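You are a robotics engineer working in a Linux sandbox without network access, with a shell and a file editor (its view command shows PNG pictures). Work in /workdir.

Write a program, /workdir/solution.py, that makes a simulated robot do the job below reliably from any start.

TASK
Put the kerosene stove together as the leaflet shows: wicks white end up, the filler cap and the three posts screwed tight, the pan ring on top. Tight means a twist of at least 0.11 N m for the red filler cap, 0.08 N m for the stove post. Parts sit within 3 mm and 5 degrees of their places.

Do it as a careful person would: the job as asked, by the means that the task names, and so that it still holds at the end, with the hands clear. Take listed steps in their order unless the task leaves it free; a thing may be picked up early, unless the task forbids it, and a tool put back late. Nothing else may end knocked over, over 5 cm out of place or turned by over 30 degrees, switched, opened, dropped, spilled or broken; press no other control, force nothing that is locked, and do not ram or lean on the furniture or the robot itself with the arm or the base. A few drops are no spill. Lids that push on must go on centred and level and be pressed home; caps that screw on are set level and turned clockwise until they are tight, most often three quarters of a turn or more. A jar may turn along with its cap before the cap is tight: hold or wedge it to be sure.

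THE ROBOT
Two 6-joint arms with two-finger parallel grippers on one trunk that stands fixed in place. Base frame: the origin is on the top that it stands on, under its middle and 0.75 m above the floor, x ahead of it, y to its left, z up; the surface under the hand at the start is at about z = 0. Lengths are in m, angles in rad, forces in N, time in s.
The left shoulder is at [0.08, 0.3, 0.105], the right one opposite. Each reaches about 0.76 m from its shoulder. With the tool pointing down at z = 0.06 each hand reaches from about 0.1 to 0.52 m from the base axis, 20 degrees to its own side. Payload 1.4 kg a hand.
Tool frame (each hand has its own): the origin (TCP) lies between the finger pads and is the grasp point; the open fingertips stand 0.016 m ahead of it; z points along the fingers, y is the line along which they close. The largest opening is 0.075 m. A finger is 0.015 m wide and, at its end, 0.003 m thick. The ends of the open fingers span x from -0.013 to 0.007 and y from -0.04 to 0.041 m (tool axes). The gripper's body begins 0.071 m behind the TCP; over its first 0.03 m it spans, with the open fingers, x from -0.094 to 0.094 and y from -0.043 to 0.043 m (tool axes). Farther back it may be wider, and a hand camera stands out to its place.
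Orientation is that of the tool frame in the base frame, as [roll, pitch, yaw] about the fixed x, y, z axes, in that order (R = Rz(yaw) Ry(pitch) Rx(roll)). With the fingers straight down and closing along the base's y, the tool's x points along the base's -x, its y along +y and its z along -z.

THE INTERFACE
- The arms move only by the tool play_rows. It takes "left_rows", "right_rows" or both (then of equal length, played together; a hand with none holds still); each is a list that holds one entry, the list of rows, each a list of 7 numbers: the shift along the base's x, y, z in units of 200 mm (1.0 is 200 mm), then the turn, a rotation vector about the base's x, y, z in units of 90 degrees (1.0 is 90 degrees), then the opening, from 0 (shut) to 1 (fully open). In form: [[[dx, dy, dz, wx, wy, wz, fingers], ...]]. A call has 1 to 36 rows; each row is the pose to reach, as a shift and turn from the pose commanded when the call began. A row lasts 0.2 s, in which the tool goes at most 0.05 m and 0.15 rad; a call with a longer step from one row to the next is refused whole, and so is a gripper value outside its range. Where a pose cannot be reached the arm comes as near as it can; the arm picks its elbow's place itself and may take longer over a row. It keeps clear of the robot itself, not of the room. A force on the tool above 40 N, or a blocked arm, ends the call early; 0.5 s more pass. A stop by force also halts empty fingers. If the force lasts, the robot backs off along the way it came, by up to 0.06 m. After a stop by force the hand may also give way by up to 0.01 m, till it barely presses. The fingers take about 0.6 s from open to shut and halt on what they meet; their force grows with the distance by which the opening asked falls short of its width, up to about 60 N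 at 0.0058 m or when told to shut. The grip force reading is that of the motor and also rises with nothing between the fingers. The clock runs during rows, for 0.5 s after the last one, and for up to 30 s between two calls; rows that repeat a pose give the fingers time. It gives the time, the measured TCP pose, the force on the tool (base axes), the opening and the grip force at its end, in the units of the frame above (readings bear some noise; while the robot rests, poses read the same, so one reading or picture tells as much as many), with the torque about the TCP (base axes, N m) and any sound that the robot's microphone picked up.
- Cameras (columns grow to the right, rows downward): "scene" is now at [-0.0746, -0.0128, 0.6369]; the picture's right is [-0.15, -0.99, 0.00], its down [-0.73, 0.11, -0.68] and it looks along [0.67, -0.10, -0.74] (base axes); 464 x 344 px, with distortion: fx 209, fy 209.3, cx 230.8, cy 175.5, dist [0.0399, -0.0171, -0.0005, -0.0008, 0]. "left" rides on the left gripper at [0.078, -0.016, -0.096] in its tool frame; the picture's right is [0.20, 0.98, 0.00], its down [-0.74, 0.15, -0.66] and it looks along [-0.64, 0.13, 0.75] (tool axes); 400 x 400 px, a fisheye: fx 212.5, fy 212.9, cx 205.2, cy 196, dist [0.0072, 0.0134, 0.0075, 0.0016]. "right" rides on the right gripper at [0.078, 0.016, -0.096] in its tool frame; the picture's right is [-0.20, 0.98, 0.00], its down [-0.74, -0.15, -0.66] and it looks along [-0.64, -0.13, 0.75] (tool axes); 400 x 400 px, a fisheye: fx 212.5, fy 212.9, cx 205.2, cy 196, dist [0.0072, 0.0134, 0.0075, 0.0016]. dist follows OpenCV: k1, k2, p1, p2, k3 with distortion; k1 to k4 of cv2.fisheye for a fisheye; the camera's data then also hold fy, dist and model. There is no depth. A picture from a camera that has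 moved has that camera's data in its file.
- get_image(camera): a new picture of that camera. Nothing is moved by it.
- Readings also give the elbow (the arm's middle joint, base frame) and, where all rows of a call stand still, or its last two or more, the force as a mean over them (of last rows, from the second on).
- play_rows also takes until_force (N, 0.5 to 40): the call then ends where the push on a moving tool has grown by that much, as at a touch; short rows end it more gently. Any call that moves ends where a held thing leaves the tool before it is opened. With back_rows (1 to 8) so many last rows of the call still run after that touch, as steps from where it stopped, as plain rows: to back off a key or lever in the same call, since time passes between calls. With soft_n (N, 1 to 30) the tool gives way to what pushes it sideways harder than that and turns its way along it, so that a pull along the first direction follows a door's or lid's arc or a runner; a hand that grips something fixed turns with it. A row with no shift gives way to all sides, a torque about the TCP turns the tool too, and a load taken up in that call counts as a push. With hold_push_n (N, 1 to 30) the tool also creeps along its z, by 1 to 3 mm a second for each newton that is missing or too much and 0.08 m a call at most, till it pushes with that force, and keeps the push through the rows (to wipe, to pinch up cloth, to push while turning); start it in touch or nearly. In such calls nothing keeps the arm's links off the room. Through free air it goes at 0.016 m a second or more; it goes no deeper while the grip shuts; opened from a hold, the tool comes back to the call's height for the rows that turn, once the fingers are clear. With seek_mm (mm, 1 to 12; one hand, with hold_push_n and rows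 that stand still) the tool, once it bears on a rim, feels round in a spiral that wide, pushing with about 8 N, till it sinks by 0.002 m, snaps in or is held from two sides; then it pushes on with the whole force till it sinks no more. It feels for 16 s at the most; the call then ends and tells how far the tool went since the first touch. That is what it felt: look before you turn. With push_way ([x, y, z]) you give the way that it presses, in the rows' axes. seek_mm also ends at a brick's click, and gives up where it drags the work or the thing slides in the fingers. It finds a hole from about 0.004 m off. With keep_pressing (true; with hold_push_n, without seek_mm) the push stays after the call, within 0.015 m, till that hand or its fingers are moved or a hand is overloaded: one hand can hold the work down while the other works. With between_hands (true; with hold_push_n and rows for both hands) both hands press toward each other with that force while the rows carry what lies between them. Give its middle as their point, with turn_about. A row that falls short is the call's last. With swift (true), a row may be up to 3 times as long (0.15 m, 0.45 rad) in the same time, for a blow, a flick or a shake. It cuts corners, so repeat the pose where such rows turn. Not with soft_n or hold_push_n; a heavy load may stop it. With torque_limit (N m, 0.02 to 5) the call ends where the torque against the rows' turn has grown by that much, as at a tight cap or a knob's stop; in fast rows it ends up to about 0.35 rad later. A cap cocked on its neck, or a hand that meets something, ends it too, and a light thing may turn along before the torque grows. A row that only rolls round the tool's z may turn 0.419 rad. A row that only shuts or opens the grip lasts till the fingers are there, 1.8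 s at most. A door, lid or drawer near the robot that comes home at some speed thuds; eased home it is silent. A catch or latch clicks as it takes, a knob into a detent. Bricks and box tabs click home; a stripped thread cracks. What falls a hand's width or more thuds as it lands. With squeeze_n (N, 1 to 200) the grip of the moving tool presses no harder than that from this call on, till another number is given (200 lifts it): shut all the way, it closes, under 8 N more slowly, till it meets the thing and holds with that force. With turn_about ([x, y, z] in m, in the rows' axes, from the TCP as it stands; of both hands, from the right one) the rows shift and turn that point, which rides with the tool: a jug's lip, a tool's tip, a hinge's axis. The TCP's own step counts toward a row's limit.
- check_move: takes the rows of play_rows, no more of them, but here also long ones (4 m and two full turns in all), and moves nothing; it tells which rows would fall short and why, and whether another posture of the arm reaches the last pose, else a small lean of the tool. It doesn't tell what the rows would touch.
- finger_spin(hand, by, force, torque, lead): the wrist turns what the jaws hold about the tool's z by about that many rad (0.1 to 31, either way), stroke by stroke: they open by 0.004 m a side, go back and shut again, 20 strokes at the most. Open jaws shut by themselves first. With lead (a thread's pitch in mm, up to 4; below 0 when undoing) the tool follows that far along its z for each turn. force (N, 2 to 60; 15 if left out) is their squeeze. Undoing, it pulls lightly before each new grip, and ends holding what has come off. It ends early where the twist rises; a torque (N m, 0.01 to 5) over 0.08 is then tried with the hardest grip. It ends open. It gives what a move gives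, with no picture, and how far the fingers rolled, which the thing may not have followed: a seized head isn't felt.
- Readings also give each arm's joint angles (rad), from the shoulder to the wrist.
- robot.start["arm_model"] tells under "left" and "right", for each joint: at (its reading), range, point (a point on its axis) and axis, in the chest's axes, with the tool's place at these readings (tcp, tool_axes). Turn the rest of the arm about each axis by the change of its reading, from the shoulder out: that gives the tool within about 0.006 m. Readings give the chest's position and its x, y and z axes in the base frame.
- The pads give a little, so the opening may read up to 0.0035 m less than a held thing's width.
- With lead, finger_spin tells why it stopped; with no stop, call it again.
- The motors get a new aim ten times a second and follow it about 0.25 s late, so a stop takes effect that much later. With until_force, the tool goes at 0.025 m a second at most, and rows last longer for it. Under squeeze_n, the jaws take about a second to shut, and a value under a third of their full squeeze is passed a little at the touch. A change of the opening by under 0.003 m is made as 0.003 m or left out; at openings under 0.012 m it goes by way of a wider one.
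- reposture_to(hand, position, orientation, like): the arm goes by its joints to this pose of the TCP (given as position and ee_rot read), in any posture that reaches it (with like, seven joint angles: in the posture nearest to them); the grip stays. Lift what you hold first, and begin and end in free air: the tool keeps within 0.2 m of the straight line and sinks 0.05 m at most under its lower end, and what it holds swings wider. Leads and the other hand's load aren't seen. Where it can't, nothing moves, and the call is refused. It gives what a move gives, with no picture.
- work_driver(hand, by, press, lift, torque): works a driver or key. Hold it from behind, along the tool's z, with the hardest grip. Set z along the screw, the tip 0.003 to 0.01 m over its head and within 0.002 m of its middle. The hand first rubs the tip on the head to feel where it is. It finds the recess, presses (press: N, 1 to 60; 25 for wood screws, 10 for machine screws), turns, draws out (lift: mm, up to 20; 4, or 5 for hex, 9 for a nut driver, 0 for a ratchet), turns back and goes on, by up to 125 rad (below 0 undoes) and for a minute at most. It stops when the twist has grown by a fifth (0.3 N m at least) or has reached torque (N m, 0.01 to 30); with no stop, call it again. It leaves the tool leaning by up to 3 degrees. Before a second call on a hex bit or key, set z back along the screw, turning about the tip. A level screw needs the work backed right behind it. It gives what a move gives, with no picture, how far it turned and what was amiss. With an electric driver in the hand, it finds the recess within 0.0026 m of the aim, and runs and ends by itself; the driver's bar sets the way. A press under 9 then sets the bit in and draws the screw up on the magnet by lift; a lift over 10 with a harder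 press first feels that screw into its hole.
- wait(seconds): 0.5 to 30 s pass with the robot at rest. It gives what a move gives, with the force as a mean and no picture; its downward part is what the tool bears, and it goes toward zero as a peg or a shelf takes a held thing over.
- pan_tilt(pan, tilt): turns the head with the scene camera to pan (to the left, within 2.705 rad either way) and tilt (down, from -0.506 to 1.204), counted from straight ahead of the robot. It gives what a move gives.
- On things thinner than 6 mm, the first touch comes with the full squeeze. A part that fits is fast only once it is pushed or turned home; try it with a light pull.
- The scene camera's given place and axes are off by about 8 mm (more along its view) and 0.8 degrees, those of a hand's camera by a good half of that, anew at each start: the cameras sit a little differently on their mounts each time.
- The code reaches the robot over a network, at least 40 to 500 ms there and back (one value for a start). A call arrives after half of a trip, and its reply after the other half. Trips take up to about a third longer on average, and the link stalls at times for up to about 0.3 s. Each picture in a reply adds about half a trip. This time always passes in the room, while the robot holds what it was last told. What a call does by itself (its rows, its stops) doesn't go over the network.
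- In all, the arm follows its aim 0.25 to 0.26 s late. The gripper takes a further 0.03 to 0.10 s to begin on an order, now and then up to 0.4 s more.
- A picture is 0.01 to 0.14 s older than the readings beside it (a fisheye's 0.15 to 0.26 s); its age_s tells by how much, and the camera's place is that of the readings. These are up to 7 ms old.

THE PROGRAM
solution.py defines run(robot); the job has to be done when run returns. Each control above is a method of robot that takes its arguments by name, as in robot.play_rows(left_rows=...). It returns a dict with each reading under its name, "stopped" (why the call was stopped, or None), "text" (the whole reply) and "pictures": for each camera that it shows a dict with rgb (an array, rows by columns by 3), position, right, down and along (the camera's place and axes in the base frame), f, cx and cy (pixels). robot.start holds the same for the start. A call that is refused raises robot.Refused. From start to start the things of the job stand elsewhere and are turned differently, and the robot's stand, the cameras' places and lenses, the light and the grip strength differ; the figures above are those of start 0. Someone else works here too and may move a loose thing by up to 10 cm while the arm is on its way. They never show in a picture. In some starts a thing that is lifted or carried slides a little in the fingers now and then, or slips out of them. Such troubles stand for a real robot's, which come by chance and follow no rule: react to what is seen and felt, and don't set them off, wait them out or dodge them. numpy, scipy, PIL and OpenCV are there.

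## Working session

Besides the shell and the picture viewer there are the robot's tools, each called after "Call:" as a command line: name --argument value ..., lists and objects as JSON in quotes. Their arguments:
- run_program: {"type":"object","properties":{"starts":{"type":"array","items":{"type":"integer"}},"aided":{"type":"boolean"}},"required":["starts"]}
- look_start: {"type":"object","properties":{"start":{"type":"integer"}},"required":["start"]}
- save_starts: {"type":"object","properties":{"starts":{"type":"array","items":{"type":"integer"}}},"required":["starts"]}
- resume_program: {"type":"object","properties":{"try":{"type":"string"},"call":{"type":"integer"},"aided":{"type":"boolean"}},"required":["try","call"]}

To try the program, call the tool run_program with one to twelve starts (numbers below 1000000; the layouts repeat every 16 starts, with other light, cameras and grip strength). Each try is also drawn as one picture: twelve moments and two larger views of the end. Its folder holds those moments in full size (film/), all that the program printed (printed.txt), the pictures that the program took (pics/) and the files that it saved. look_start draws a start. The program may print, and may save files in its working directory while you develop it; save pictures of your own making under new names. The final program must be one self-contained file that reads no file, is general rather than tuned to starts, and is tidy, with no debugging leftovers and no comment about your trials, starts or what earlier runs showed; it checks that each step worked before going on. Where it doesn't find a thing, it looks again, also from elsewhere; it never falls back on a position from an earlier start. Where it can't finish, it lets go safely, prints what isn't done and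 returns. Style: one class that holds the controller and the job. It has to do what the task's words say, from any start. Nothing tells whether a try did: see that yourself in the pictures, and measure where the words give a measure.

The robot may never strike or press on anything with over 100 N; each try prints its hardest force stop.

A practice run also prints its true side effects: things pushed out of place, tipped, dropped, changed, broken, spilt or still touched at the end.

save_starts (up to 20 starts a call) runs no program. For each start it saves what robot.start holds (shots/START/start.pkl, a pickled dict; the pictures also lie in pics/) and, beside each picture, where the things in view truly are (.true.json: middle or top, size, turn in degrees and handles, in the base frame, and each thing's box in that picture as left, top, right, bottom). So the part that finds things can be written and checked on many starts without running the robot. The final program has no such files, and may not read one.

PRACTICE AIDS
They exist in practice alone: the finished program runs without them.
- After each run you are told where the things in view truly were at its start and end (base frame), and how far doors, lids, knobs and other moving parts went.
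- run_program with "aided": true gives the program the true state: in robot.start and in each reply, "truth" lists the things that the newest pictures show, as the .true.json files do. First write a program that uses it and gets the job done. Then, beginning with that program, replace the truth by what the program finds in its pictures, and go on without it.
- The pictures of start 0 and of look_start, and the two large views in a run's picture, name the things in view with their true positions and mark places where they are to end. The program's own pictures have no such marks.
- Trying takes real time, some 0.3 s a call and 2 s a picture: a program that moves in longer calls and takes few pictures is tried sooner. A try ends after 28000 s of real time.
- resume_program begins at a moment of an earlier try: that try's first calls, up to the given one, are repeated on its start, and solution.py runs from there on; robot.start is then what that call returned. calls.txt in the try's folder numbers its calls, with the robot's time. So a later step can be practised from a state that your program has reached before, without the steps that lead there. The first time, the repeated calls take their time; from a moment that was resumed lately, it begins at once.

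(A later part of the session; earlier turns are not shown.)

Call:
run_program --starts '[144,145,147,148,150,151,152,154,155,156,158,159]'

```text
start 144: the program ran to its end; ended at 1600 s after 630 calls; force stops 0; side effects: none; picture: runs/031_start144/film.png
truly, at the start (base frame, m): stove tank middle [0.32, -0.05, 0.064], turned -90.0 degrees; wick tube middle [0.26, 0.12, 0.066], turned -90.0 degrees; wick tube middle [0.26, 0.162, 0.066], turned -90.0 degrees; wick tube middle [0.26, 0.33, 0.066], turned -90.0 degrees; wick tube middle [0.26, 0.204, 0.066], turned -90.0 degrees; wick tube middle [0.26, 0.246, 0.066], turned -90.0 degrees; wide pierced sleeve middle [0.27, -0.405, 0.052], turned 0.0 degrees; wick tube middle [0.26, 0.288, 0.066], turned -90.0 degrees; narrow pierced sleeve middle [0.255, -0.295, 0.052], turned 0.0 degrees; black pan ring middle [0.44, -0.325, 0.02], turned -90.0 degrees; heat shield middle [0.383, 0.27, 0.056], turned 2.0 degrees; flame spreader middle [0.23, -0.215, 0.022], turned 0.0 degrees; red filler cap middle [0.365, 0.135, 0.017], turned 0.0 degrees; stove post middle [0.487, 0.03, 0.085], turned -90.0 degrees; stove post middle [0.487, -0.05, 0.085], turned -90.0 degrees; stove post middle [0.487, -0.13, 0.085], turned -90.0 degrees
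truly, at the end (base frame, m): stove tank middle [0.322, -0.052, 0.064], turned -91.0 degrees; wick tube middle [0.302, -0.083, 0.099], turned -142.0 degrees; wick tube middle [0.341, -0.02, 0.099], turned 164.0 degrees; wide pierced sleeve middle [0.322, -0.05, 0.152], turned 56.0 degrees; wick tube middle [0.285, -0.052, 0.099], turned -131.0 degrees; narrow pierced sleeve middle [0.322, -0.051, 0.152], turned 63.0 degrees; black pan ring middle [0.44, -0.325, 0.02], turned -90.0 degrees; heat shield middle [0.383, 0.27, 0.056], turned 2.0 degrees; flame spreader middle [0.323, -0.051, 0.2], turned 67.0 degrees; red filler cap middle [0.225, -0.05, 0.077], turned -31.0 degrees; stove post middle [0.279, 0.027, 0.149], turned -82.0 degrees; stove post middle [0.276, -0.129, 0.149], turned -109.0 degrees; stove post middle [0.412, -0.054, 0.149], turned -109.0 degrees; kerosene stove board middle [0.465, -0.05, 0.029], turned -90.0 degrees; kerosene stove leaflet middle [0.646, -0.056, 0.142], turned -90.0 degrees
the right hand is held up
the right hand is held up
the right hand is held up
the right hand is held up
the right hand is held up
the right hand is held up
the right hand is held up
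Stopped: the heat shield can't be fitted. Not fitted: heat shield, pan ring.

start 145: the program ran to its end; ended at 1718 s after 642 calls; force stops 0; side effects: none; picture: runs/031_start145/film.png
truly, at the start (base frame, m): stove tank middle [0.32, 0.0, 0.064], turned -90.0 degrees; wick tube middle [0.26, 0.17, 0.066], turned -90.0 degrees; wick tube middle [0.26, 0.212, 0.066], turned -90.0 degrees; wick tube middle [0.26, 0.38, 0.066], turned -90.0 degrees; wick tube middle [0.26, 0.254, 0.066], turned -90.0 degrees; wick tube middle [0.26, 0.296, 0.066], turned -90.0 degrees; wide pierced sleeve middle [0.27, -0.355, 0.052], turned 0.0 degrees; wick tube middle [0.26, 0.338, 0.066], turned -90.0 degrees; narrow pierced sleeve middle [0.255, -0.245, 0.052], turned 0.0 degrees; black pan ring middle [0.44, -0.275, 0.02], turned -90.0 degrees; heat shield middle [0.385, 0.32, 0.056], turned 0.0 degrees; flame spreader middle [0.23, -0.165, 0.022], turned 0.0 degrees; red filler cap middle [0.365, 0.185, 0.017], turned 0.0 degrees; stove post middle [0.487, 0.08, 0.085], turned -90.0 degrees; stove post middle [0.487, 0.0, 0.085], turned -90.0 degrees; stove post middle [0.487, -0.08, 0.085], turned -90.0 degrees
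truly, at the end (base frame, m): stove tank middle [0.322, 0.0, 0.064], turned -91.0 degrees; wide pierced sleeve middle [0.321, 0.001, 0.152], turned 68.0 degrees; narrow pierced sleeve middle [0.322, 0.0, 0.152], turned 48.0 degrees; black pan ring middle [0.323, 0.001, 0.222], turned -91.0 degrees; heat shield middle [0.322, 0.0, 0.156], turned -18.0 degrees; flame spreader middle [0.323, 0.001, 0.2], turned 19.0 degrees; red filler cap middle [0.225, 0.002, 0.077], turned -19.0 degrees; stove post middle [0.278, 0.079, 0.149], turned -71.0 degrees; stove post middle [0.275, -0.077, 0.149], turned -102.0 degrees; stove post middle [0.412, -0.001, 0.149], turned -112.0 degrees; kerosene stove board middle [0.465, 0.0, 0.029], turned -90.0 degrees
The stove is assembled.

start 147: the program ran to its end; ended at 1789 s after 779 calls; force stops 0; side effects: none; picture: runs/031_start147/film.png
truly, at the start (base frame, m): stove tank middle [0.32, 0.0, 0.064], turned -90.0 degrees; wick tube middle [0.26, 0.17, 0.066], turned -90.0 degrees; wick tube middle [0.26, 0.212, 0.066], turned -90.0 degrees; wick tube middle [0.26, 0.38, 0.066], turned -90.0 degrees; wick tube middle [0.26, 0.254, 0.066], turned -90.0 degrees; wick tube middle [0.26, 0.296, 0.066], turned -90.0 degrees; wide pierced sleeve middle [0.27, -0.355, 0.052], turned 0.0 degrees; wick tube middle [0.26, 0.338, 0.066], turned -90.0 degrees; narrow pierced sleeve middle [0.255, -0.245, 0.052], turned 0.0 degrees; black pan ring middle [0.44, -0.275, 0.02], turned -90.0 degrees; heat shield middle [0.385, 0.32, 0.056], turned 0.0 degrees; flame spreader middle [0.23, -0.165, 0.022], turned 0.0 degrees; red filler cap middle [0.365, 0.185, 0.017], turned 0.0 degrees; stove post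 middle [0.487, 0.08, 0.085], turned -90.0 degrees; stove post middle [0.487, 0.0, 0.085], turned -90.0 degrees; stove post middle [0.487, -0.08, 0.085], turned -90.0 degrees
truly, at the end (base frame, m): stove tank middle [0.319, 0.003, 0.064], turned -91.0 degrees; wide pierced sleeve middle [0.319, 0.004, 0.152], turned 73.0 degrees; narrow pierced sleeve middle [0.32, 0.003, 0.152], turned 50.0 degrees; black pan ring middle [0.319, 0.002, 0.222], turned -91.0 degrees; heat shield middle [0.319, 0.002, 0.156], turned -40.0 degrees; flame spreader middle [0.32, 0.003, 0.2], turned 30.0 degrees; red filler cap middle [0.222, 0.004, 0.077], turned -22.0 degrees; stove post middle [0.409, 0.001, 0.149], turned -70.0 degrees; stove post middle [0.273, -0.075, 0.149], turned -81.0 degrees; stove post middle [0.275, 0.081, 0.149], turned -90.0 degrees; kerosene stove board middle [0.465, 0.0, 0.029], turned -90.0 degrees
the narrow sleeve slipped out of the right hand
the wide sleeve isn't where it was
The stove is assembled.

start 148: the program ran to its end; ended at 1403 s after 549 calls; force stops 0; side effects: none; picture: runs/031_start148/film.png
truly, at the start (base frame, m): stove tank middle [0.32, -0.05, 0.064], turned -90.0 degrees; wick tube middle [0.26, 0.12, 0.066], turned -90.0 degrees; wick tube middle [0.26, 0.162, 0.066], turned -90.0 degrees; wick tube middle [0.26, 0.33, 0.066], turned -90.0 degrees; wick tube middle [0.26, 0.204, 0.066], turned -90.0 degrees; wick tube middle [0.26, 0.246, 0.066], turned -90.0 degrees; wide pierced sleeve middle [0.27, -0.405, 0.052], turned 0.0 degrees; wick tube middle [0.26, 0.288, 0.066], turned -90.0 degrees; narrow pierced sleeve middle [0.255, -0.295, 0.052], turned 0.0 degrees; black pan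 ring middle [0.44, -0.325, 0.02], turned -90.0 degrees; heat shield middle [0.381, 0.269, 0.056], turned 4.0 degrees; flame spreader middle [0.23, -0.215, 0.022], turned 0.0 degrees; red filler cap middle [0.365, 0.135, 0.017], turned 0.0 degrees; stove post middle [0.487, 0.03, 0.085], turned -90.0 degrees; stove post middle [0.487, -0.05, 0.085], turned -90.0 degrees; stove post middle [0.487, -0.13, 0.085], turned -90.0 degrees
truly, at the end (base frame, m): stove tank middle [0.321, -0.049, 0.064], turned -92.0 degrees; wide pierced sleeve middle [0.32, -0.05, 0.152], turned 65.0 degrees; narrow pierced sleeve middle [0.322, -0.05, 0.152], turned 67.0 degrees; black pan ring middle [0.321, -0.05, 0.222], turned 28.0 degrees; heat shield middle [0.321, -0.05, 0.156], turned -62.0 degrees; flame spreader middle [0.322, -0.051, 0.2], turned 57.0 degrees; red filler cap middle [0.224, -0.047, 0.077], turned -32.0 degrees; stove post middle [0.278, 0.03, 0.149], turned -83.0 degrees; stove post middle [0.274, -0.126, 0.149], turned -112.0 degrees; stove post middle [0.411, -0.052, 0.149], turned -112.0 degrees; kerosene stove board middle [0.465, -0.05, 0.029], turned -90.0 degrees; kerosene stove leaflet middle [0.646, -0.056, 0.142], turned -90.0 degrees
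The stove is assembled.

start 150: the program ran to its end; ended at 1723 s after 703 calls; force stops 0; side effects: none; picture: runs/031_start150/film.png
truly, at the start (base frame, m): stove tank middle [0.32, 0.0, 0.064], turned -90.0 degrees; wick tube middle [0.26, 0.17, 0.066], turned -90.0 degrees; wick tube middle [0.26, 0.212, 0.066], turned -90.0 degrees; wick tube middle [0.26, 0.38, 0.066], turned -90.0 degrees; wick tube middle [0.26, 0.254, 0.066], turned -90.0 degrees; wick tube middle [0.26, 0.296, 0.066], turned -90.0 degrees; wide pierced sleeve middle [0.27, -0.355, 0.052], turned 0.0 degrees; wick tube middle [0.26, 0.338, 0.066], turned -90.0 degrees; narrow pierced sleeve middle [0.255, -0.245, 0.052], turned 0.0 degrees; black pan ring middle [0.44, -0.275, 0.02], turned -90.0 degrees; heat shield middle [0.385, 0.32, 0.056], turned 0.0 degrees; flame spreader middle [0.23, -0.165, 0.022], turned 0.0 degrees; red filler cap middle [0.365, 0.185, 0.017], turned 0.0 degrees; stove post middle [0.487, 0.08, 0.085], turned -90.0 degrees; stove post middle [0.487, 0.0, 0.085], turned -90.0 degrees; stove post middle [0.487, -0.08, 0.085], turned -90.0 degrees
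truly, at the end (base frame, m): stove tank middle [0.318, 0.0, 0.064], turned -90.0 degrees; wide pierced sleeve middle [0.318, 0.001, 0.152], turned 66.0 degrees; narrow pierced sleeve middle [0.319, -0.001, 0.152], turned 49.0 degrees; black pan ring middle [0.319, -0.001, 0.222], turned -90.0 degrees; heat shield middle [0.318, -0.001, 0.156], turned -18.0 degrees; flame spreader middle [0.319, -0.001, 0.2], turned 34.0 degrees; red filler cap middle [0.221, -0.001, 0.077], turned -17.0 degrees; stove post middle [0.408, 0.0, 0.149], turned -72.0 degrees; stove post middle [0.273, -0.078, 0.149], turned -81.0 degrees; stove post middle [0.273, 0.077, 0.149], turned -87.0 degrees; kerosene stove board middle [0.465, 0.0, 0.029], turned -90.0 degrees
the narrow sleeve slipped out of the right hand
The stove is assembled.

start 151: the program ran to its end; ended at 1586 s after 603 calls; force stops 0; side effects: none; picture: runs/031_start151/film.png
truly, at the start (base frame, m): stove tank middle [0.32, 0.0, 0.064], turned -90.0 degrees; wick tube middle [0.26, 0.17, 0.066], turned -90.0 degrees; wick tube middle [0.26, 0.212, 0.066], turned -90.0 degrees; wick tube middle [0.26, 0.38, 0.066], turned -90.0 degrees; wick tube middle [0.26, 0.254, 0.066], turned -90.0 degrees; wick tube middle [0.26, 0.296, 0.066], turned -90.0 degrees; wide pierced sleeve middle [0.27, -0.355, 0.052], turned 0.0 degrees; wick tube middle [0.26, 0.338, 0.066], turned -90.0 degrees; narrow pierced sleeve middle [0.255, -0.245, 0.052], turned 0.0 degrees; black pan ring middle [0.44, -0.275, 0.02], turned -90.0 degrees; heat shield middle [0.385, 0.32, 0.056], turned 0.0 degrees; flame spreader middle [0.23, -0.165, 0.022], turned 0.0 degrees; red filler cap middle [0.365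, 0.185, 0.017], turned 0.0 degrees; stove post middle [0.487, 0.08, 0.085], turned -90.0 degrees; stove post middle [0.487, 0.0, 0.085], turned -90.0 degrees; stove post middle [0.487, -0.08, 0.085], turned -90.0 degrees
truly, at the end (base frame, m): stove tank middle [0.321, -0.001, 0.064], turned -92.0 degrees; wide pierced sleeve middle [0.32, 0.0, 0.152], turned 65.0 degrees; narrow pierced sleeve middle [0.321, -0.002, 0.152], turned 48.0 degrees; black pan ring middle [0.322, 0.0, 0.222], turned -91.0 degrees; heat shield middle [0.322, -0.001, 0.156], turned -74.0 degrees; flame spreader middle [0.322, -0.002, 0.2], turned 38.0 degrees; red filler cap middle [0.224, 0.002, 0.077], turned -22.0 degrees; stove post middle [0.411, -0.003, 0.149], turned -73.0 degrees; stove post middle [0.279, 0.078, 0.149], turned -83.0 degrees; stove post middle [0.274, -0.078, 0.149], turned -99.0 degrees; kerosene stove board middle [0.465, 0.0, 0.029], turned -90.0 degrees
The stove is assembled.

start 152: the program ran to its end; ended at 1593 s after 678 calls; force stops 0; side effects: none; picture: runs/031_start152/film.png
truly, at the start (base frame, m): stove tank middle [0.32, -0.05, 0.064], turned -90.0 degrees; wick tube middle [0.26, 0.12, 0.066], turned -90.0 degrees; wick tube middle [0.26, 0.162, 0.066], turned -90.0 degrees; wick tube middle [0.26, 0.33, 0.066], turned -90.0 degrees; wick tube middle [0.26, 0.204, 0.066], turned -90.0 degrees; wick tube middle [0.26, 0.246, 0.066], turned -90.0 degrees; wide pierced sleeve middle [0.27, -0.405, 0.052], turned 0.0 degrees; wick tube middle [0.26, 0.288, 0.066], turned -90.0 degrees; narrow pierced sleeve middle [0.255, -0.295, 0.052], turned 0.0 degrees; black pan ring middle [0.44, -0.325, 0.02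], turned -90.0 degrees; heat shield middle [0.385, 0.27, 0.056], turned 0.0 degrees; flame spreader middle [0.23, -0.215, 0.022], turned 0.0 degrees; red filler cap middle [0.365, 0.135, 0.017], turned 0.0 degrees; stove post middle [0.487, 0.03, 0.085], turned -90.0 degrees; stove post middle [0.487, -0.05, 0.085], turned -90.0 degrees; stove post middle [0.487, -0.13, 0.085], turned -90.0 degrees
truly, at the end (base frame, m): stove tank middle [0.324, -0.05, 0.064], turned -90.0 degrees; wide pierced sleeve middle [0.325, -0.051, 0.152], turned 55.0 degrees; narrow pierced sleeve middle [0.324, -0.05, 0.152], turned 58.0 degrees; black pan ring middle [0.325, -0.051, 0.222], turned 30.0 degrees; heat shield middle [0.324, -0.05, 0.156], turned -61.0 degrees; flame spreader middle [0.324, -0.051, 0.2], turned 40.0 degrees; red filler cap middle [0.227, -0.05, 0.077], turned -33.0 degrees; stove post middle [0.279, 0.028, 0.149], turned -81.0 degrees; stove post middle [0.279, -0.128, 0.149], turned -111.0 degrees; stove post middle [0.414, -0.05, 0.149], turned -119.0 degrees; kerosene stove board middle [0.465, -0.05, 0.029], turned -90.0 degrees; kerosene stove leaflet middle [0.646, -0.056, 0.142], turned -90.0 degrees
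The stove is assembled.

start 154: the program ran to its end; ended at 1580 s after 622 calls; force stops 0; side effects: none; picture: runs/031_start154/film.png
truly, at the start (base frame, m): stove tank middle [0.32, 0.0, 0.064], turned -90.0 degrees; wick tube middle [0.26, 0.17, 0.066], turned -90.0 degrees; wick tube middle [0.26, 0.212, 0.066], turned -90.0 degrees; wick tube middle [0.26, 0.38, 0.066], turned -90.0 degrees; wick tube middle [0.26, 0.254, 0.066], turned -90.0 degrees; wick tube middle [0.26, 0.296, 0.066], turned -90.0 degrees; wide pierced sleeve middle [0.27, -0.355, 0.052], turned 0.0 degrees; wick tube middle [0.26, 0.338, 0.066], turned -90.0 degrees; narrow pierced sleeve middle [0.255, -0.245, 0.052], turned 0.0 degrees; black pan ring middle [0.44, -0.275, 0.02], turned -90.0 degrees; heat shield middle [0.385, 0.32, 0.056], turned 0.0 degrees; flame spreader middle [0.23, -0.165, 0.022], turned 0.0 degrees; red filler cap middle [0.365, 0.185, 0.017], turned 0.0 degrees; stove post middle [0.487, 0.08, 0.085], turned -90.0 degrees; stove post middle [0.487, 0.0, 0.085], turned -90.0 degrees; stove post middle [0.487, -0.08, 0.085], turned -90.0 degrees
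truly, at the end (base frame, m): stove tank middle [0.318, 0.002, 0.064], turned -91.0 degrees; wide pierced sleeve middle [0.318, 0.003, 0.152], turned 53.0 degrees; narrow pierced sleeve middle [0.318, 0.001, 0.152], turned 63.0 degrees; black pan ring middle [0.32, 0.002, 0.222], turned -91.0 degrees; heat shield middle [0.318, 0.001, 0.156], turned -59.0 degrees; flame spreader middle [0.319, 0.001, 0.2], turned 21.0 degrees; red filler cap middle [0.221, 0.004, 0.077], turned -21.0 degrees; stove post middle [0.408, 0.0, 0.149], turned -71.0 degrees; stove post middle [0.271, -0.075, 0.149], turned -101.0 degrees; stove post middle [0.275, 0.081, 0.149], turned -91.0 degrees; kerosene stove board middle [0.465, 0.0, 0.029], turned -90.0 degrees
the narrow sleeve slipped out of the right hand
the wide sleeve isn't where it was
The stove is assembled.

start 155: the program ran to its end; ended at 1649 s after 570 calls; force stops 0; side effects: none; picture: runs/031_start155/film.png
truly, at the start (base frame, m): stove tank middle [0.27, 0.0, 0.064], turned -90.0 degrees; wick tube middle [0.21, 0.17, 0.066], turned -90.0 degrees; wick tube middle [0.21, 0.212, 0.066], turned -90.0 degrees; wick tube middle [0.21, 0.254, 0.066], turned -90.0 degrees; wick tube middle [0.21, 0.296, 0.066], turned -90.0 degrees; wide pierced sleeve middle [0.22, -0.355, 0.052], turned 0.0 degrees; wick tube middle [0.21, 0.338, 0.066], turned -90.0 degrees; narrow pierced sleeve middle [0.205, -0.245, 0.052], turned 0.0 degrees; black pan ring middle [0.39, -0.275, 0.02], turned -90.0 degrees; heat shield middle [0.335, 0.32, 0.056], turned 0.0 degrees; flame spreader middle [0.18, -0.165, 0.022], turned 0.0 degrees; red filler cap middle [0.315, 0.185, 0.017], turned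 0.0 degrees; stove post middle [0.437, 0.08, 0.085], turned -90.0 degrees; stove post middle [0.437, 0.0, 0.085], turned -90.0 degrees; stove post middle [0.437, -0.08, 0.085], turned -90.0 degrees; kerosene stove board middle [0.415, 0.0, 0.029], turned -90.0 degrees
truly, at the end (base frame, m): stove tank middle [0.271, 0.003, 0.064], turned -91.0 degrees; wide pierced sleeve middle [0.272, 0.003, 0.152], turned 96.0 degrees; narrow pierced sleeve middle [0.271, 0.003, 0.152], turned 60.0 degrees; black pan ring middle [0.271, 0.003, 0.222], turned -91.0 degrees; heat shield middle [0.271, 0.003, 0.156], turned -101.0 degrees; flame spreader middle [0.271, 0.005, 0.2], turned 46.0 degrees; red filler cap middle [0.174, 0.004, 0.077], turned -53.0 degrees; stove post middle [0.361, 0.002, 0.149], turned -81.0 degrees; stove post middle [0.225, -0.074, 0.149], turned -100.0 degrees; stove post middle [0.227, 0.082, 0.149], turned -89.0 degrees; kerosene stove board middle [0.415, 0.0, 0.029], turned -90.0 degrees; kerosene stove leaflet middle [0.596, -0.006, 0.142], turned -90.0 degrees
The stove is assembled.

start 156: the program ran to its end; ended at 383 s after 168 calls; force stops 0; side effects: none; picture: runs/031_start156/film.png
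truly, at the start (base frame, m): stove tank middle [0.32, 0.05, 0.064], turned -90.0 degrees; wick tube middle [0.26, 0.22, 0.066], turned -90.0 degrees; wick tube middle [0.26, 0.262, 0.066], turned -90.0 degrees; wick tube middle [0.26, 0.43, 0.066], turned -90.0 degrees; wick tube middle [0.26, 0.304, 0.066], turned -90.0 degrees; wick tube middle [0.26, 0.346, 0.066], turned -90.0 degrees; wide pierced sleeve middle [0.27, -0.305, 0.052], turned 0.0 degrees; wick tube middle [0.26, 0.388, 0.066], turned -90.0 degrees; narrow pierced sleeve middle [0.255, -0.195, 0.052], turned 0.0 degrees; black pan ring middle [0.44, -0.225, 0.02], turned -90.0 degrees; heat shield middle [0.385, 0.37, 0.056], turned 0.0 degrees; flame spreader middle [0.23, -0.115, 0.022], turned 0.0 degrees; red filler cap middle [0.365, 0.235, 0.017], turned 0.0 degrees; stove post middle [0.487, 0.13, 0.085], turned -90.0 degrees; stove post middle [0.487, 0.05, 0.085], turned -90.0 degrees; stove post middle [0.487, -0.03, 0.085], turned -90.0 degrees
truly, at the end (base frame, m): stove tank middle [0.32, 0.05, 0.064], turned -90.0 degrees; wick tube middle [0.26, 0.22, 0.066], turned -90.0 degrees; wick tube middle [0.26, 0.262, 0.066], turned -90.0 degrees; wick tube middle [0.26, 0.43, 0.066], turned -90.0 degrees; wick tube middle [0.26, 0.304, 0.066], turned -90.0 degrees; wick tube middle [0.26, 0.346, 0.066], turned -90.0 degrees; wide pierced sleeve middle [0.27, -0.305, 0.052], turned 0.0 degrees; wick tube middle [0.26, 0.388, 0.066], turned -90.0 degrees; narrow pierced sleeve middle [0.255, -0.195, 0.052], turned 0.0 degrees; black pan ring middle [0.44, -0.225, 0.02], turned -90.0 degrees; heat shield middle [0.385, 0.37, 0.056], turned 0.0 degrees; flame spreader middle [0.23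, -0.115, 0.022], turned 0.0 degrees; red filler cap middle [0.298, 0.188, 0.017], turned -1.0 degrees; stove post middle [0.487, 0.13, 0.085], turned -90.0 degrees; stove post middle [0.487, 0.05, 0.085], turned -90.0 degrees; stove post middle [0.487, -0.03, 0.085], turned -90.0 degrees
the filler cap isn't where it was
the filler cap isn't where it was
the filler cap isn't where it was
the filler cap isn't where it was
the filler cap isn't where it was
the filler cap isn't where it was
the filler cap isn't where it was
Stopped: the filler cap can't be fitted. Not fitted: filler cap, wick, wick, wick, wick, wick, wick, narrow sleeve, wide sleeve, flame spreader, post, post, post, heat shield, pan ring.

start 158: the program ran to its end; ended at 1510 s after 613 calls; force stops 0; side effects: none; picture: runs/031_start158/film.png
truly, at the start (base frame, m): stove tank middle [0.32, 0.0, 0.064], turned -90.0 degrees; wick tube middle [0.26, 0.17, 0.066], turned -90.0 degrees; wick tube middle [0.26, 0.212, 0.066], turned -90.0 degrees; wick tube middle [0.26, 0.38, 0.066], turned -90.0 degrees; wick tube middle [0.26, 0.254, 0.066], turned -90.0 degrees; wick tube middle [0.26, 0.296, 0.066], turned -90.0 degrees; wide pierced sleeve middle [0.27, -0.355, 0.052], turned 0.0 degrees; wick tube middle [0.26, 0.338, 0.066], turned -90.0 degrees; narrow pierced sleeve middle [0.255, -0.245, 0.052], turned 0.0 degrees; black pan ring middle [0.44, -0.275, 0.02], turned -90.0 degrees; heat shield middle [0.385, 0.32, 0.056], turned 0.0 degrees; flame spreader middle [0.23, -0.165, 0.022], turned 0.0 degrees; red filler cap middle [0.365, 0.185, 0.017], turned 0.0 degrees; stove post middle [0.487, 0.08, 0.085], turned -90.0 degrees; stove post middle [0.487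, 0.0, 0.085], turned -90.0 degrees; stove post middle [0.487, -0.08, 0.085], turned -90.0 degrees
truly, at the end (base frame, m): stove tank middle [0.32, 0.002, 0.064], turned -90.0 degrees; wide pierced sleeve middle [0.32, 0.003, 0.152], turned 77.0 degrees; narrow pierced sleeve middle [0.32, 0.002, 0.152], turned 49.0 degrees; black pan ring middle [0.321, 0.003, 0.222], turned -90.0 degrees; heat shield middle [0.32, 0.002, 0.156], turned -18.0 degrees; flame spreader middle [0.32, 0.003, 0.2], turned 22.0 degrees; red filler cap middle [0.223, 0.003, 0.077], turned -17.0 degrees; stove post middle [0.41, 0.002, 0.149], turned -71.0 degrees; stove post middle [0.274, -0.075, 0.149], turned -99.0 degrees; stove post middle [0.275, 0.081, 0.149], turned -89.0 degrees; kerosene stove board middle [0.465, 0.0, 0.029], turned -90.0 degrees
The stove is assembled.

start 159: the program ran to its end; ended at 1792 s after 658 calls; force stops 0; side effects: none; picture: runs/031_start159/film.png
truly, at the start (base frame, m): stove tank middle [0.27, 0.0, 0.064], turned -90.0 degrees; wick tube middle [0.21, 0.17, 0.066], turned -90.0 degrees; wick tube middle [0.21, 0.212, 0.066], turned -90.0 degrees; wick tube middle [0.21, 0.254, 0.066], turned -90.0 degrees; wick tube middle [0.21, 0.296, 0.066], turned -90.0 degrees; wide pierced sleeve middle [0.22, -0.355, 0.052], turned 0.0 degrees; wick tube middle [0.21, 0.338, 0.066], turned -90.0 degrees; narrow pierced sleeve middle [0.205, -0.245, 0.052], turned 0.0 degrees; black pan ring middle [0.39, -0.275, 0.02], turned -90.0 degrees; heat shield middle [0.334, 0.32, 0.056], turned 0.0 degrees; flame spreader middle [0.18, -0.165, 0.022], turned 0.0 degrees; red filler cap middle [0.315, 0.185, 0.017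], turned 0.0 degrees; stove post middle [0.437, 0.08, 0.085], turned -90.0 degrees; stove post middle [0.437, 0.0, 0.085], turned -90.0 degrees; stove post middle [0.437, -0.08, 0.085], turned -90.0 degrees; kerosene stove board middle [0.415, 0.0, 0.029], turned -90.0 degrees
truly, at the end (base frame, m): stove tank middle [0.271, 0.0, 0.064], turned -90.0 degrees; wide pierced sleeve middle [0.271, -0.002, 0.152], turned 41.0 degrees; narrow pierced sleeve middle [0.27, 0.0, 0.152], turned -10.0 degrees; black pan ring middle [0.27, 0.0, 0.222], turned -90.0 degrees; heat shield middle [0.27, 0.0, 0.156], turned -46.0 degrees; flame spreader middle [0.27, 0.0, 0.2], turned 71.0 degrees; red filler cap middle [0.174, 0.0, 0.077], turned -49.0 degrees; stove post middle [0.361, -0.001, 0.149], turned -80.0 degrees; stove post middle [0.225, -0.078, 0.149], turned -100.0 degrees; stove post middle [0.226, 0.078, 0.149], turned -80.0 degrees; kerosene stove board middle [0.415, 0.0, 0.029], turned -90.0 degrees; kerosene stove leaflet middle [0.596, -0.006, 0.142], turned -90.0 degrees
the flame spreader isn't where it was
The stove is assembled.
```

```bash
cd /workdir; ls; cmp solution.py old/clean_031.py && echo same; wc solution.py; cat runs/031_start144/printed.txt; echo ----; cat runs/031_start156/printed.txt
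```

```text
build.sh
dev
old
pics
runs
shots
solution.py
src
start0
tmp
same
 1569 10248 83374 solution.py
the right hand is held up
the right hand is held up
the right hand is held up
the right hand is held up
the right hand is held up
the right hand is held up
the right hand is held up
Stopped: the heat shield can't be fitted. Not fitted: heat shield, pan ring.
----
the filler cap isn't where it was
the filler cap isn't where it was
the filler cap isn't where it was
the filler cap isn't where it was
the filler cap isn't where it was
the filler cap isn't where it was
the filler cap isn't where it was
Stopped: the filler cap can't be fitted. Not fitted: filler cap, wick, wick, wick, wick, wick, wick, narrow sleeve, wide sleeve, flame spreader, post, post, post, heat shield, pan ring.
```

View /workdir/runs/031_start144/film.png

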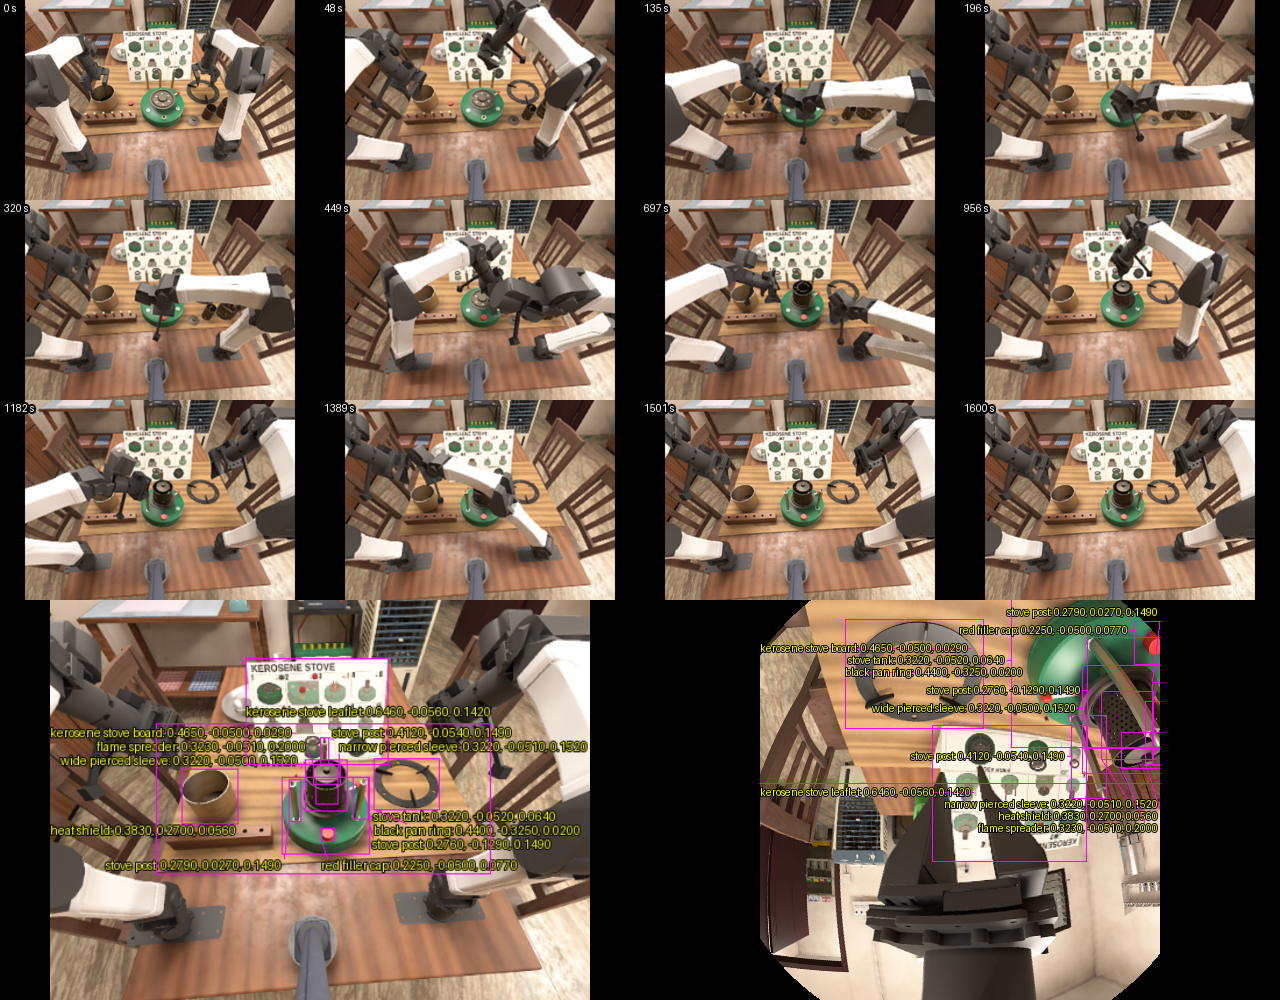

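View /workdir/runs/031_start156/film.png

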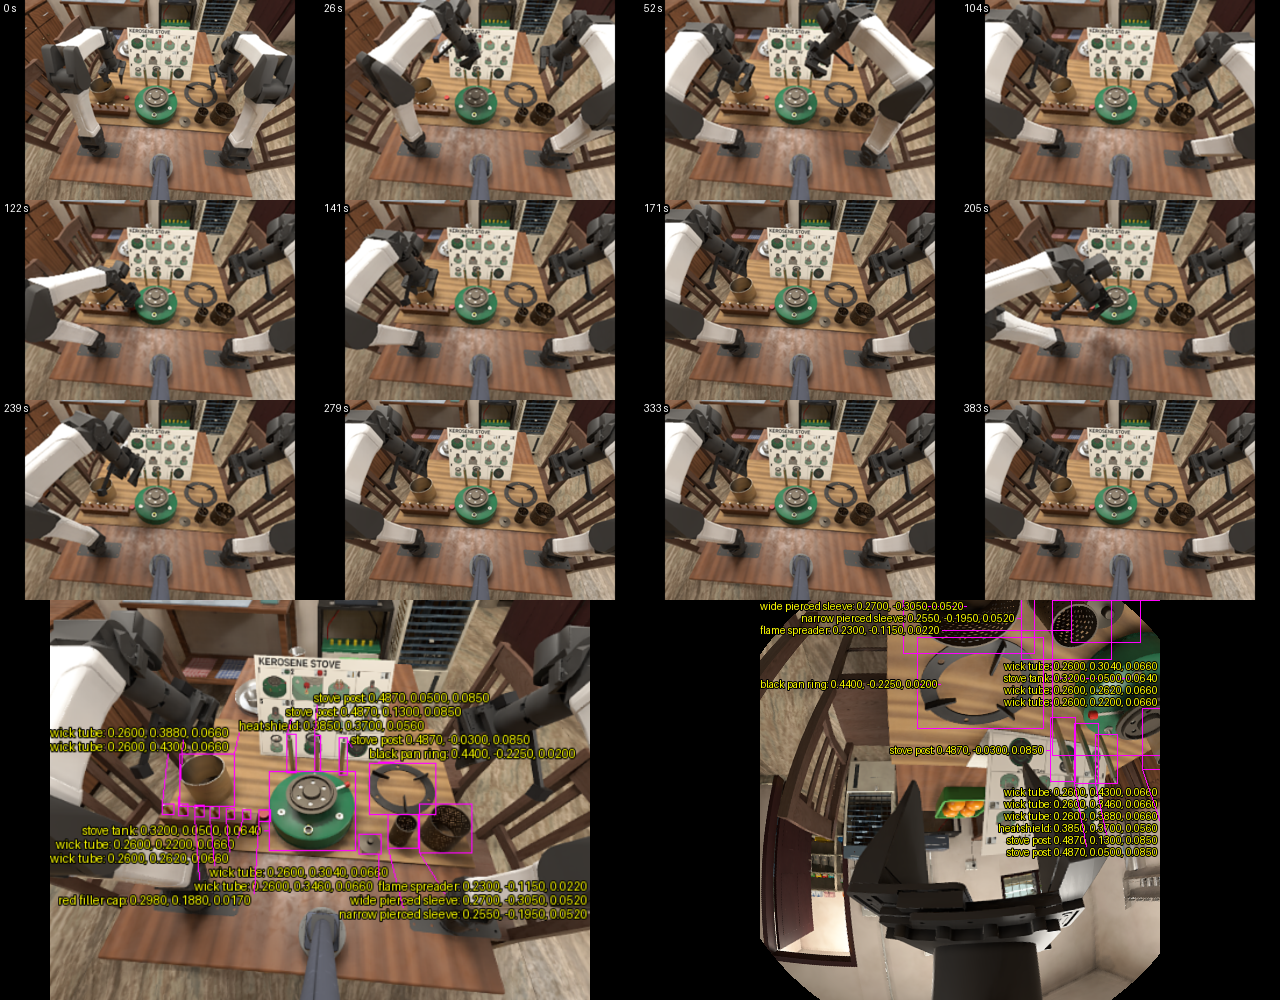

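```bash
cd /workdir; tail -n 60 runs/031_start144/calls.txt | cut -c1-260; echo; grep -n "held up" -B32 -A6 solution.py | sed -n 1,120p
```

```text
571 1491.3 s play_rows
572 1492.2 s reposture_to
573 1493.1 s play_rows
574 1496.0 s play_rows
575 1501.3 s play_rows
576 1501.4 s get_image
577 1501.8 s get_image
578 1502.4 s get_image
579 1503.0 s get_image
580 1503.5 s get_image
581 1506.8 s play_rows
582 1506.9 s get_image
583 1510.1 s play_rows
584 1510.3 s get_image
585 1513.5 s play_rows
586 1513.7 s get_image
587 1517.2 s play_rows
588 1517.3 s get_image
589 1521.1 s play_rows
590 1525.8 s play_rows
591 1526.7 s reposture_to
592 1527.6 s play_rows
593 1530.5 s play_rows
594 1535.8 s play_rows
595 1535.9 s get_image
596 1536.3 s get_image
597 1536.9 s get_image
598 1537.5 s get_image
599 1538.1 s get_image
600 1541.3 s play_rows
601 1541.5 s get_image
602 1544.7 s play_rows
603 1544.9 s get_image
604 1548.1 s play_rows
605 1548.2 s get_image
606 1551.4 s play_rows
607 1551.6 s get_image
608 1555.3 s play_rows
609 1560.0 s play_rows
610 1561.0 s reposture_to
611 1561.8 s play_rows
612 1564.7 s play_rows
613 1570.0 s play_rows
614 1570.2 s get_image
615 1570.5 s get_image
616 1571.0 s get_image
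617 1571.6 s get_image
618 1572.1 s get_image
619 1575.4 s play_rows
620 1575.5 s get_image
621 1578.7 s play_rows
622 1578.9 s get_image
623 1582.1 s play_rows
624 1582.3 s get_image
625 1585.5 s play_rows
626 1585.7 s get_image
627 1589.3 s play_rows
628 1594.0 s play_rows
629 1594.9 s reposture_to
630 1600.2 s play_rows

875-            batch = aims[i:i + 36]
876-            moves = move_between(chain(arm, arm.aim)[0], chain(arm, batch)[0]) / np.repeat([0.2, np.pi / 2], 3)
877-            rows = np.c_[moves, np.full(len(moves), arm.opening / FULL_GAP)]
878-            reply = self.robot.play_rows(**{arm.hand + "_rows": [rows.tolist()]}, **options)
879-            self.read(reply)
880-            arm.aim = arm.q if reply["stopped"] else batch[-1]
881-            if arm.held and arm.ordered == 0 and not self.grips(arm, arm.held):
882-                lost, arm.held = arm.held, None
883-                raise RuntimeError(f"the {HOLDS[lost.kind].name} slipped out of the {arm.hand} hand")
884-            if any("out of reach" in key for key in reply):
885-                arm.aim, arm.adrift, arm.caution = arm.q, True, min(arm.caution + 0.008, 0.016)
886-                self.regain(arm)
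887-                return False
888-            if reply["stopped"]:
889-                arm.adrift = False
890-                return False
891-        return True
892-
893-    def regain(self, arm):
894-        """After a row has fallen short, makes the pose as read the commanded one again, if the robot allows it here."""
895-        try:
896-            reply = self.robot.reposture_to(hand=arm.hand, position=self.reply[arm.hand + "_position"],
897-                                            orientation=self.reply[arm.hand + "_ee_rot"],
898-                                            like=self.reply[arm.hand + "_joint angles"])
899-        except self.robot.Refused:
900-            return
901-        arm.aim, arm.adrift = arm.q, False
902-        self.read(reply)
903-
904-    def bump(self, arm):
905-        """Notes where a hand has met something, and gives the error to raise."""
906-        self.bumps.append(spot(tool_pose(arm)))
907:        return RuntimeError(f"the {arm.hand} hand is held up")
908-
909-    def follow(self, arm, path, pace, free=True, **options):
910-        """Moves along a dense path of joint angles, easing in and out and leading each joint by its friction."""
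911-        reached = np.r_[0, np.cumsum(effort(arm, path) + 1e-9)]
912-        rows = np.arange(int(reached[-1] / pace + 4.6)) + 0.5
913-        done = np.r_[0, np.cumsum(np.minimum(1, np.minimum(rows / 3, rows[::-1] / 4)))]
--
990-    def elbow_room(self, arm, q, local, other_q):
991-        """The same, counting the other arm at its given joint angles too."""
992-        other = self.other(arm)
993-        middles, radii = arm_balls(arm, q, local, 0.07 + arm.caution)
994-        far_middles, far_radii = arm_balls(other, other_q, self.balls(other, other.gap)[::2], 0.07 + arm.caution)
995-        gaps = (cdist(middles.reshape(-1, 3), far_middles) - far_radii).min(1) - 0.02
996-        return np.minimum((gaps.reshape(middles.shape[:-1]) - radii).min(-1), self.room(arm, q, local))
997-
998-    def find_way(self, arm, end):
999-        """A short path to the given joint angles: a curve that is bent until it keeps clear of everything."""
1000-        local, other_q = self.balls(arm, max(arm.gap, arm.opening)), self.other(arm).q
1001-        t = np.sin(np.linspace(0, np.pi / 2, 33))[:, None] ** 2
1002-        line = arm.q + t * (end - arm.q)
1003-        swell = np.c_[3 * t * (1 - t) ** 2, 3 * t ** 2 * (1 - t)]
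1004-        ends = self.elbow_room(arm, line[[0, -1]], local, other_q)
1005-        rise = 0.08 * min(1, np.abs(end - arm.q).max())
1006-        wanted = np.minimum(0.028, np.minimum(ends[0] + rise * t[:, 0], ends[1] + rise * (1 - t[:, 0])))
1007-        bulges, width = np.zeros((1, 2, 6)), np.array([0.5, 0.5, 0.6, 0.5, 0.2, 0.2])
1008-        for attempt in range(100):
1009-            paths = line + swell @ bulges
1010-            strides = np.linalg.norm(np.gradient(spot(chain(arm, paths)[0]), axis=1), axis=2)
1011-            room = self.elbow_room(arm, paths, local, other_q) - np.maximum(strides / 2 - 0.01, 0)
1012-            lack = np.maximum(wanted - room, 0)
1013-            beyond = np.maximum(0.02 - leeway(arm, paths[:, 6:-6]), 0).sum(1)
1014-            best = (1e4 * (lack ** 2).sum(1) + 100 * beyond + strides.sum(1) + 0.2 * (bulges ** 2).sum((1, 2))).argmin()
1015-            if lack[best].max() < 0.004 + 0.0004 * min(attempt, 30) and beyond[best] == 0 and not 0 < attempt < 6:
1016-                return paths[best]
1017-            steps = self.chance.normal(size=(30, 2, 6)) * width - bulges[best] / 2
1018-            bulges = bulges[best] + steps * np.linspace(0, 1, 30)[:, None, None] if attempt % 25 < 24 else 2 * steps
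1019-        raise RuntimeError(f"the {arm.hand} hand finds no clear way")
1020-
1021-    def travel(self, arm, goal):
1022:        """Goes to a tool pose round all obstacles, and comes back the same way if it is held up."""
1023-        end, margin = joints_for(arm, goal)
1024-        if margin < 0:
1025-            raise RuntimeError(f"the {arm.hand} hand can't reach its goal")
1026-        path = self.find_way(arm, end)
1027-        if not self.follow(arm, path, 1.5):
1028-            raise self.bump(arm)
```

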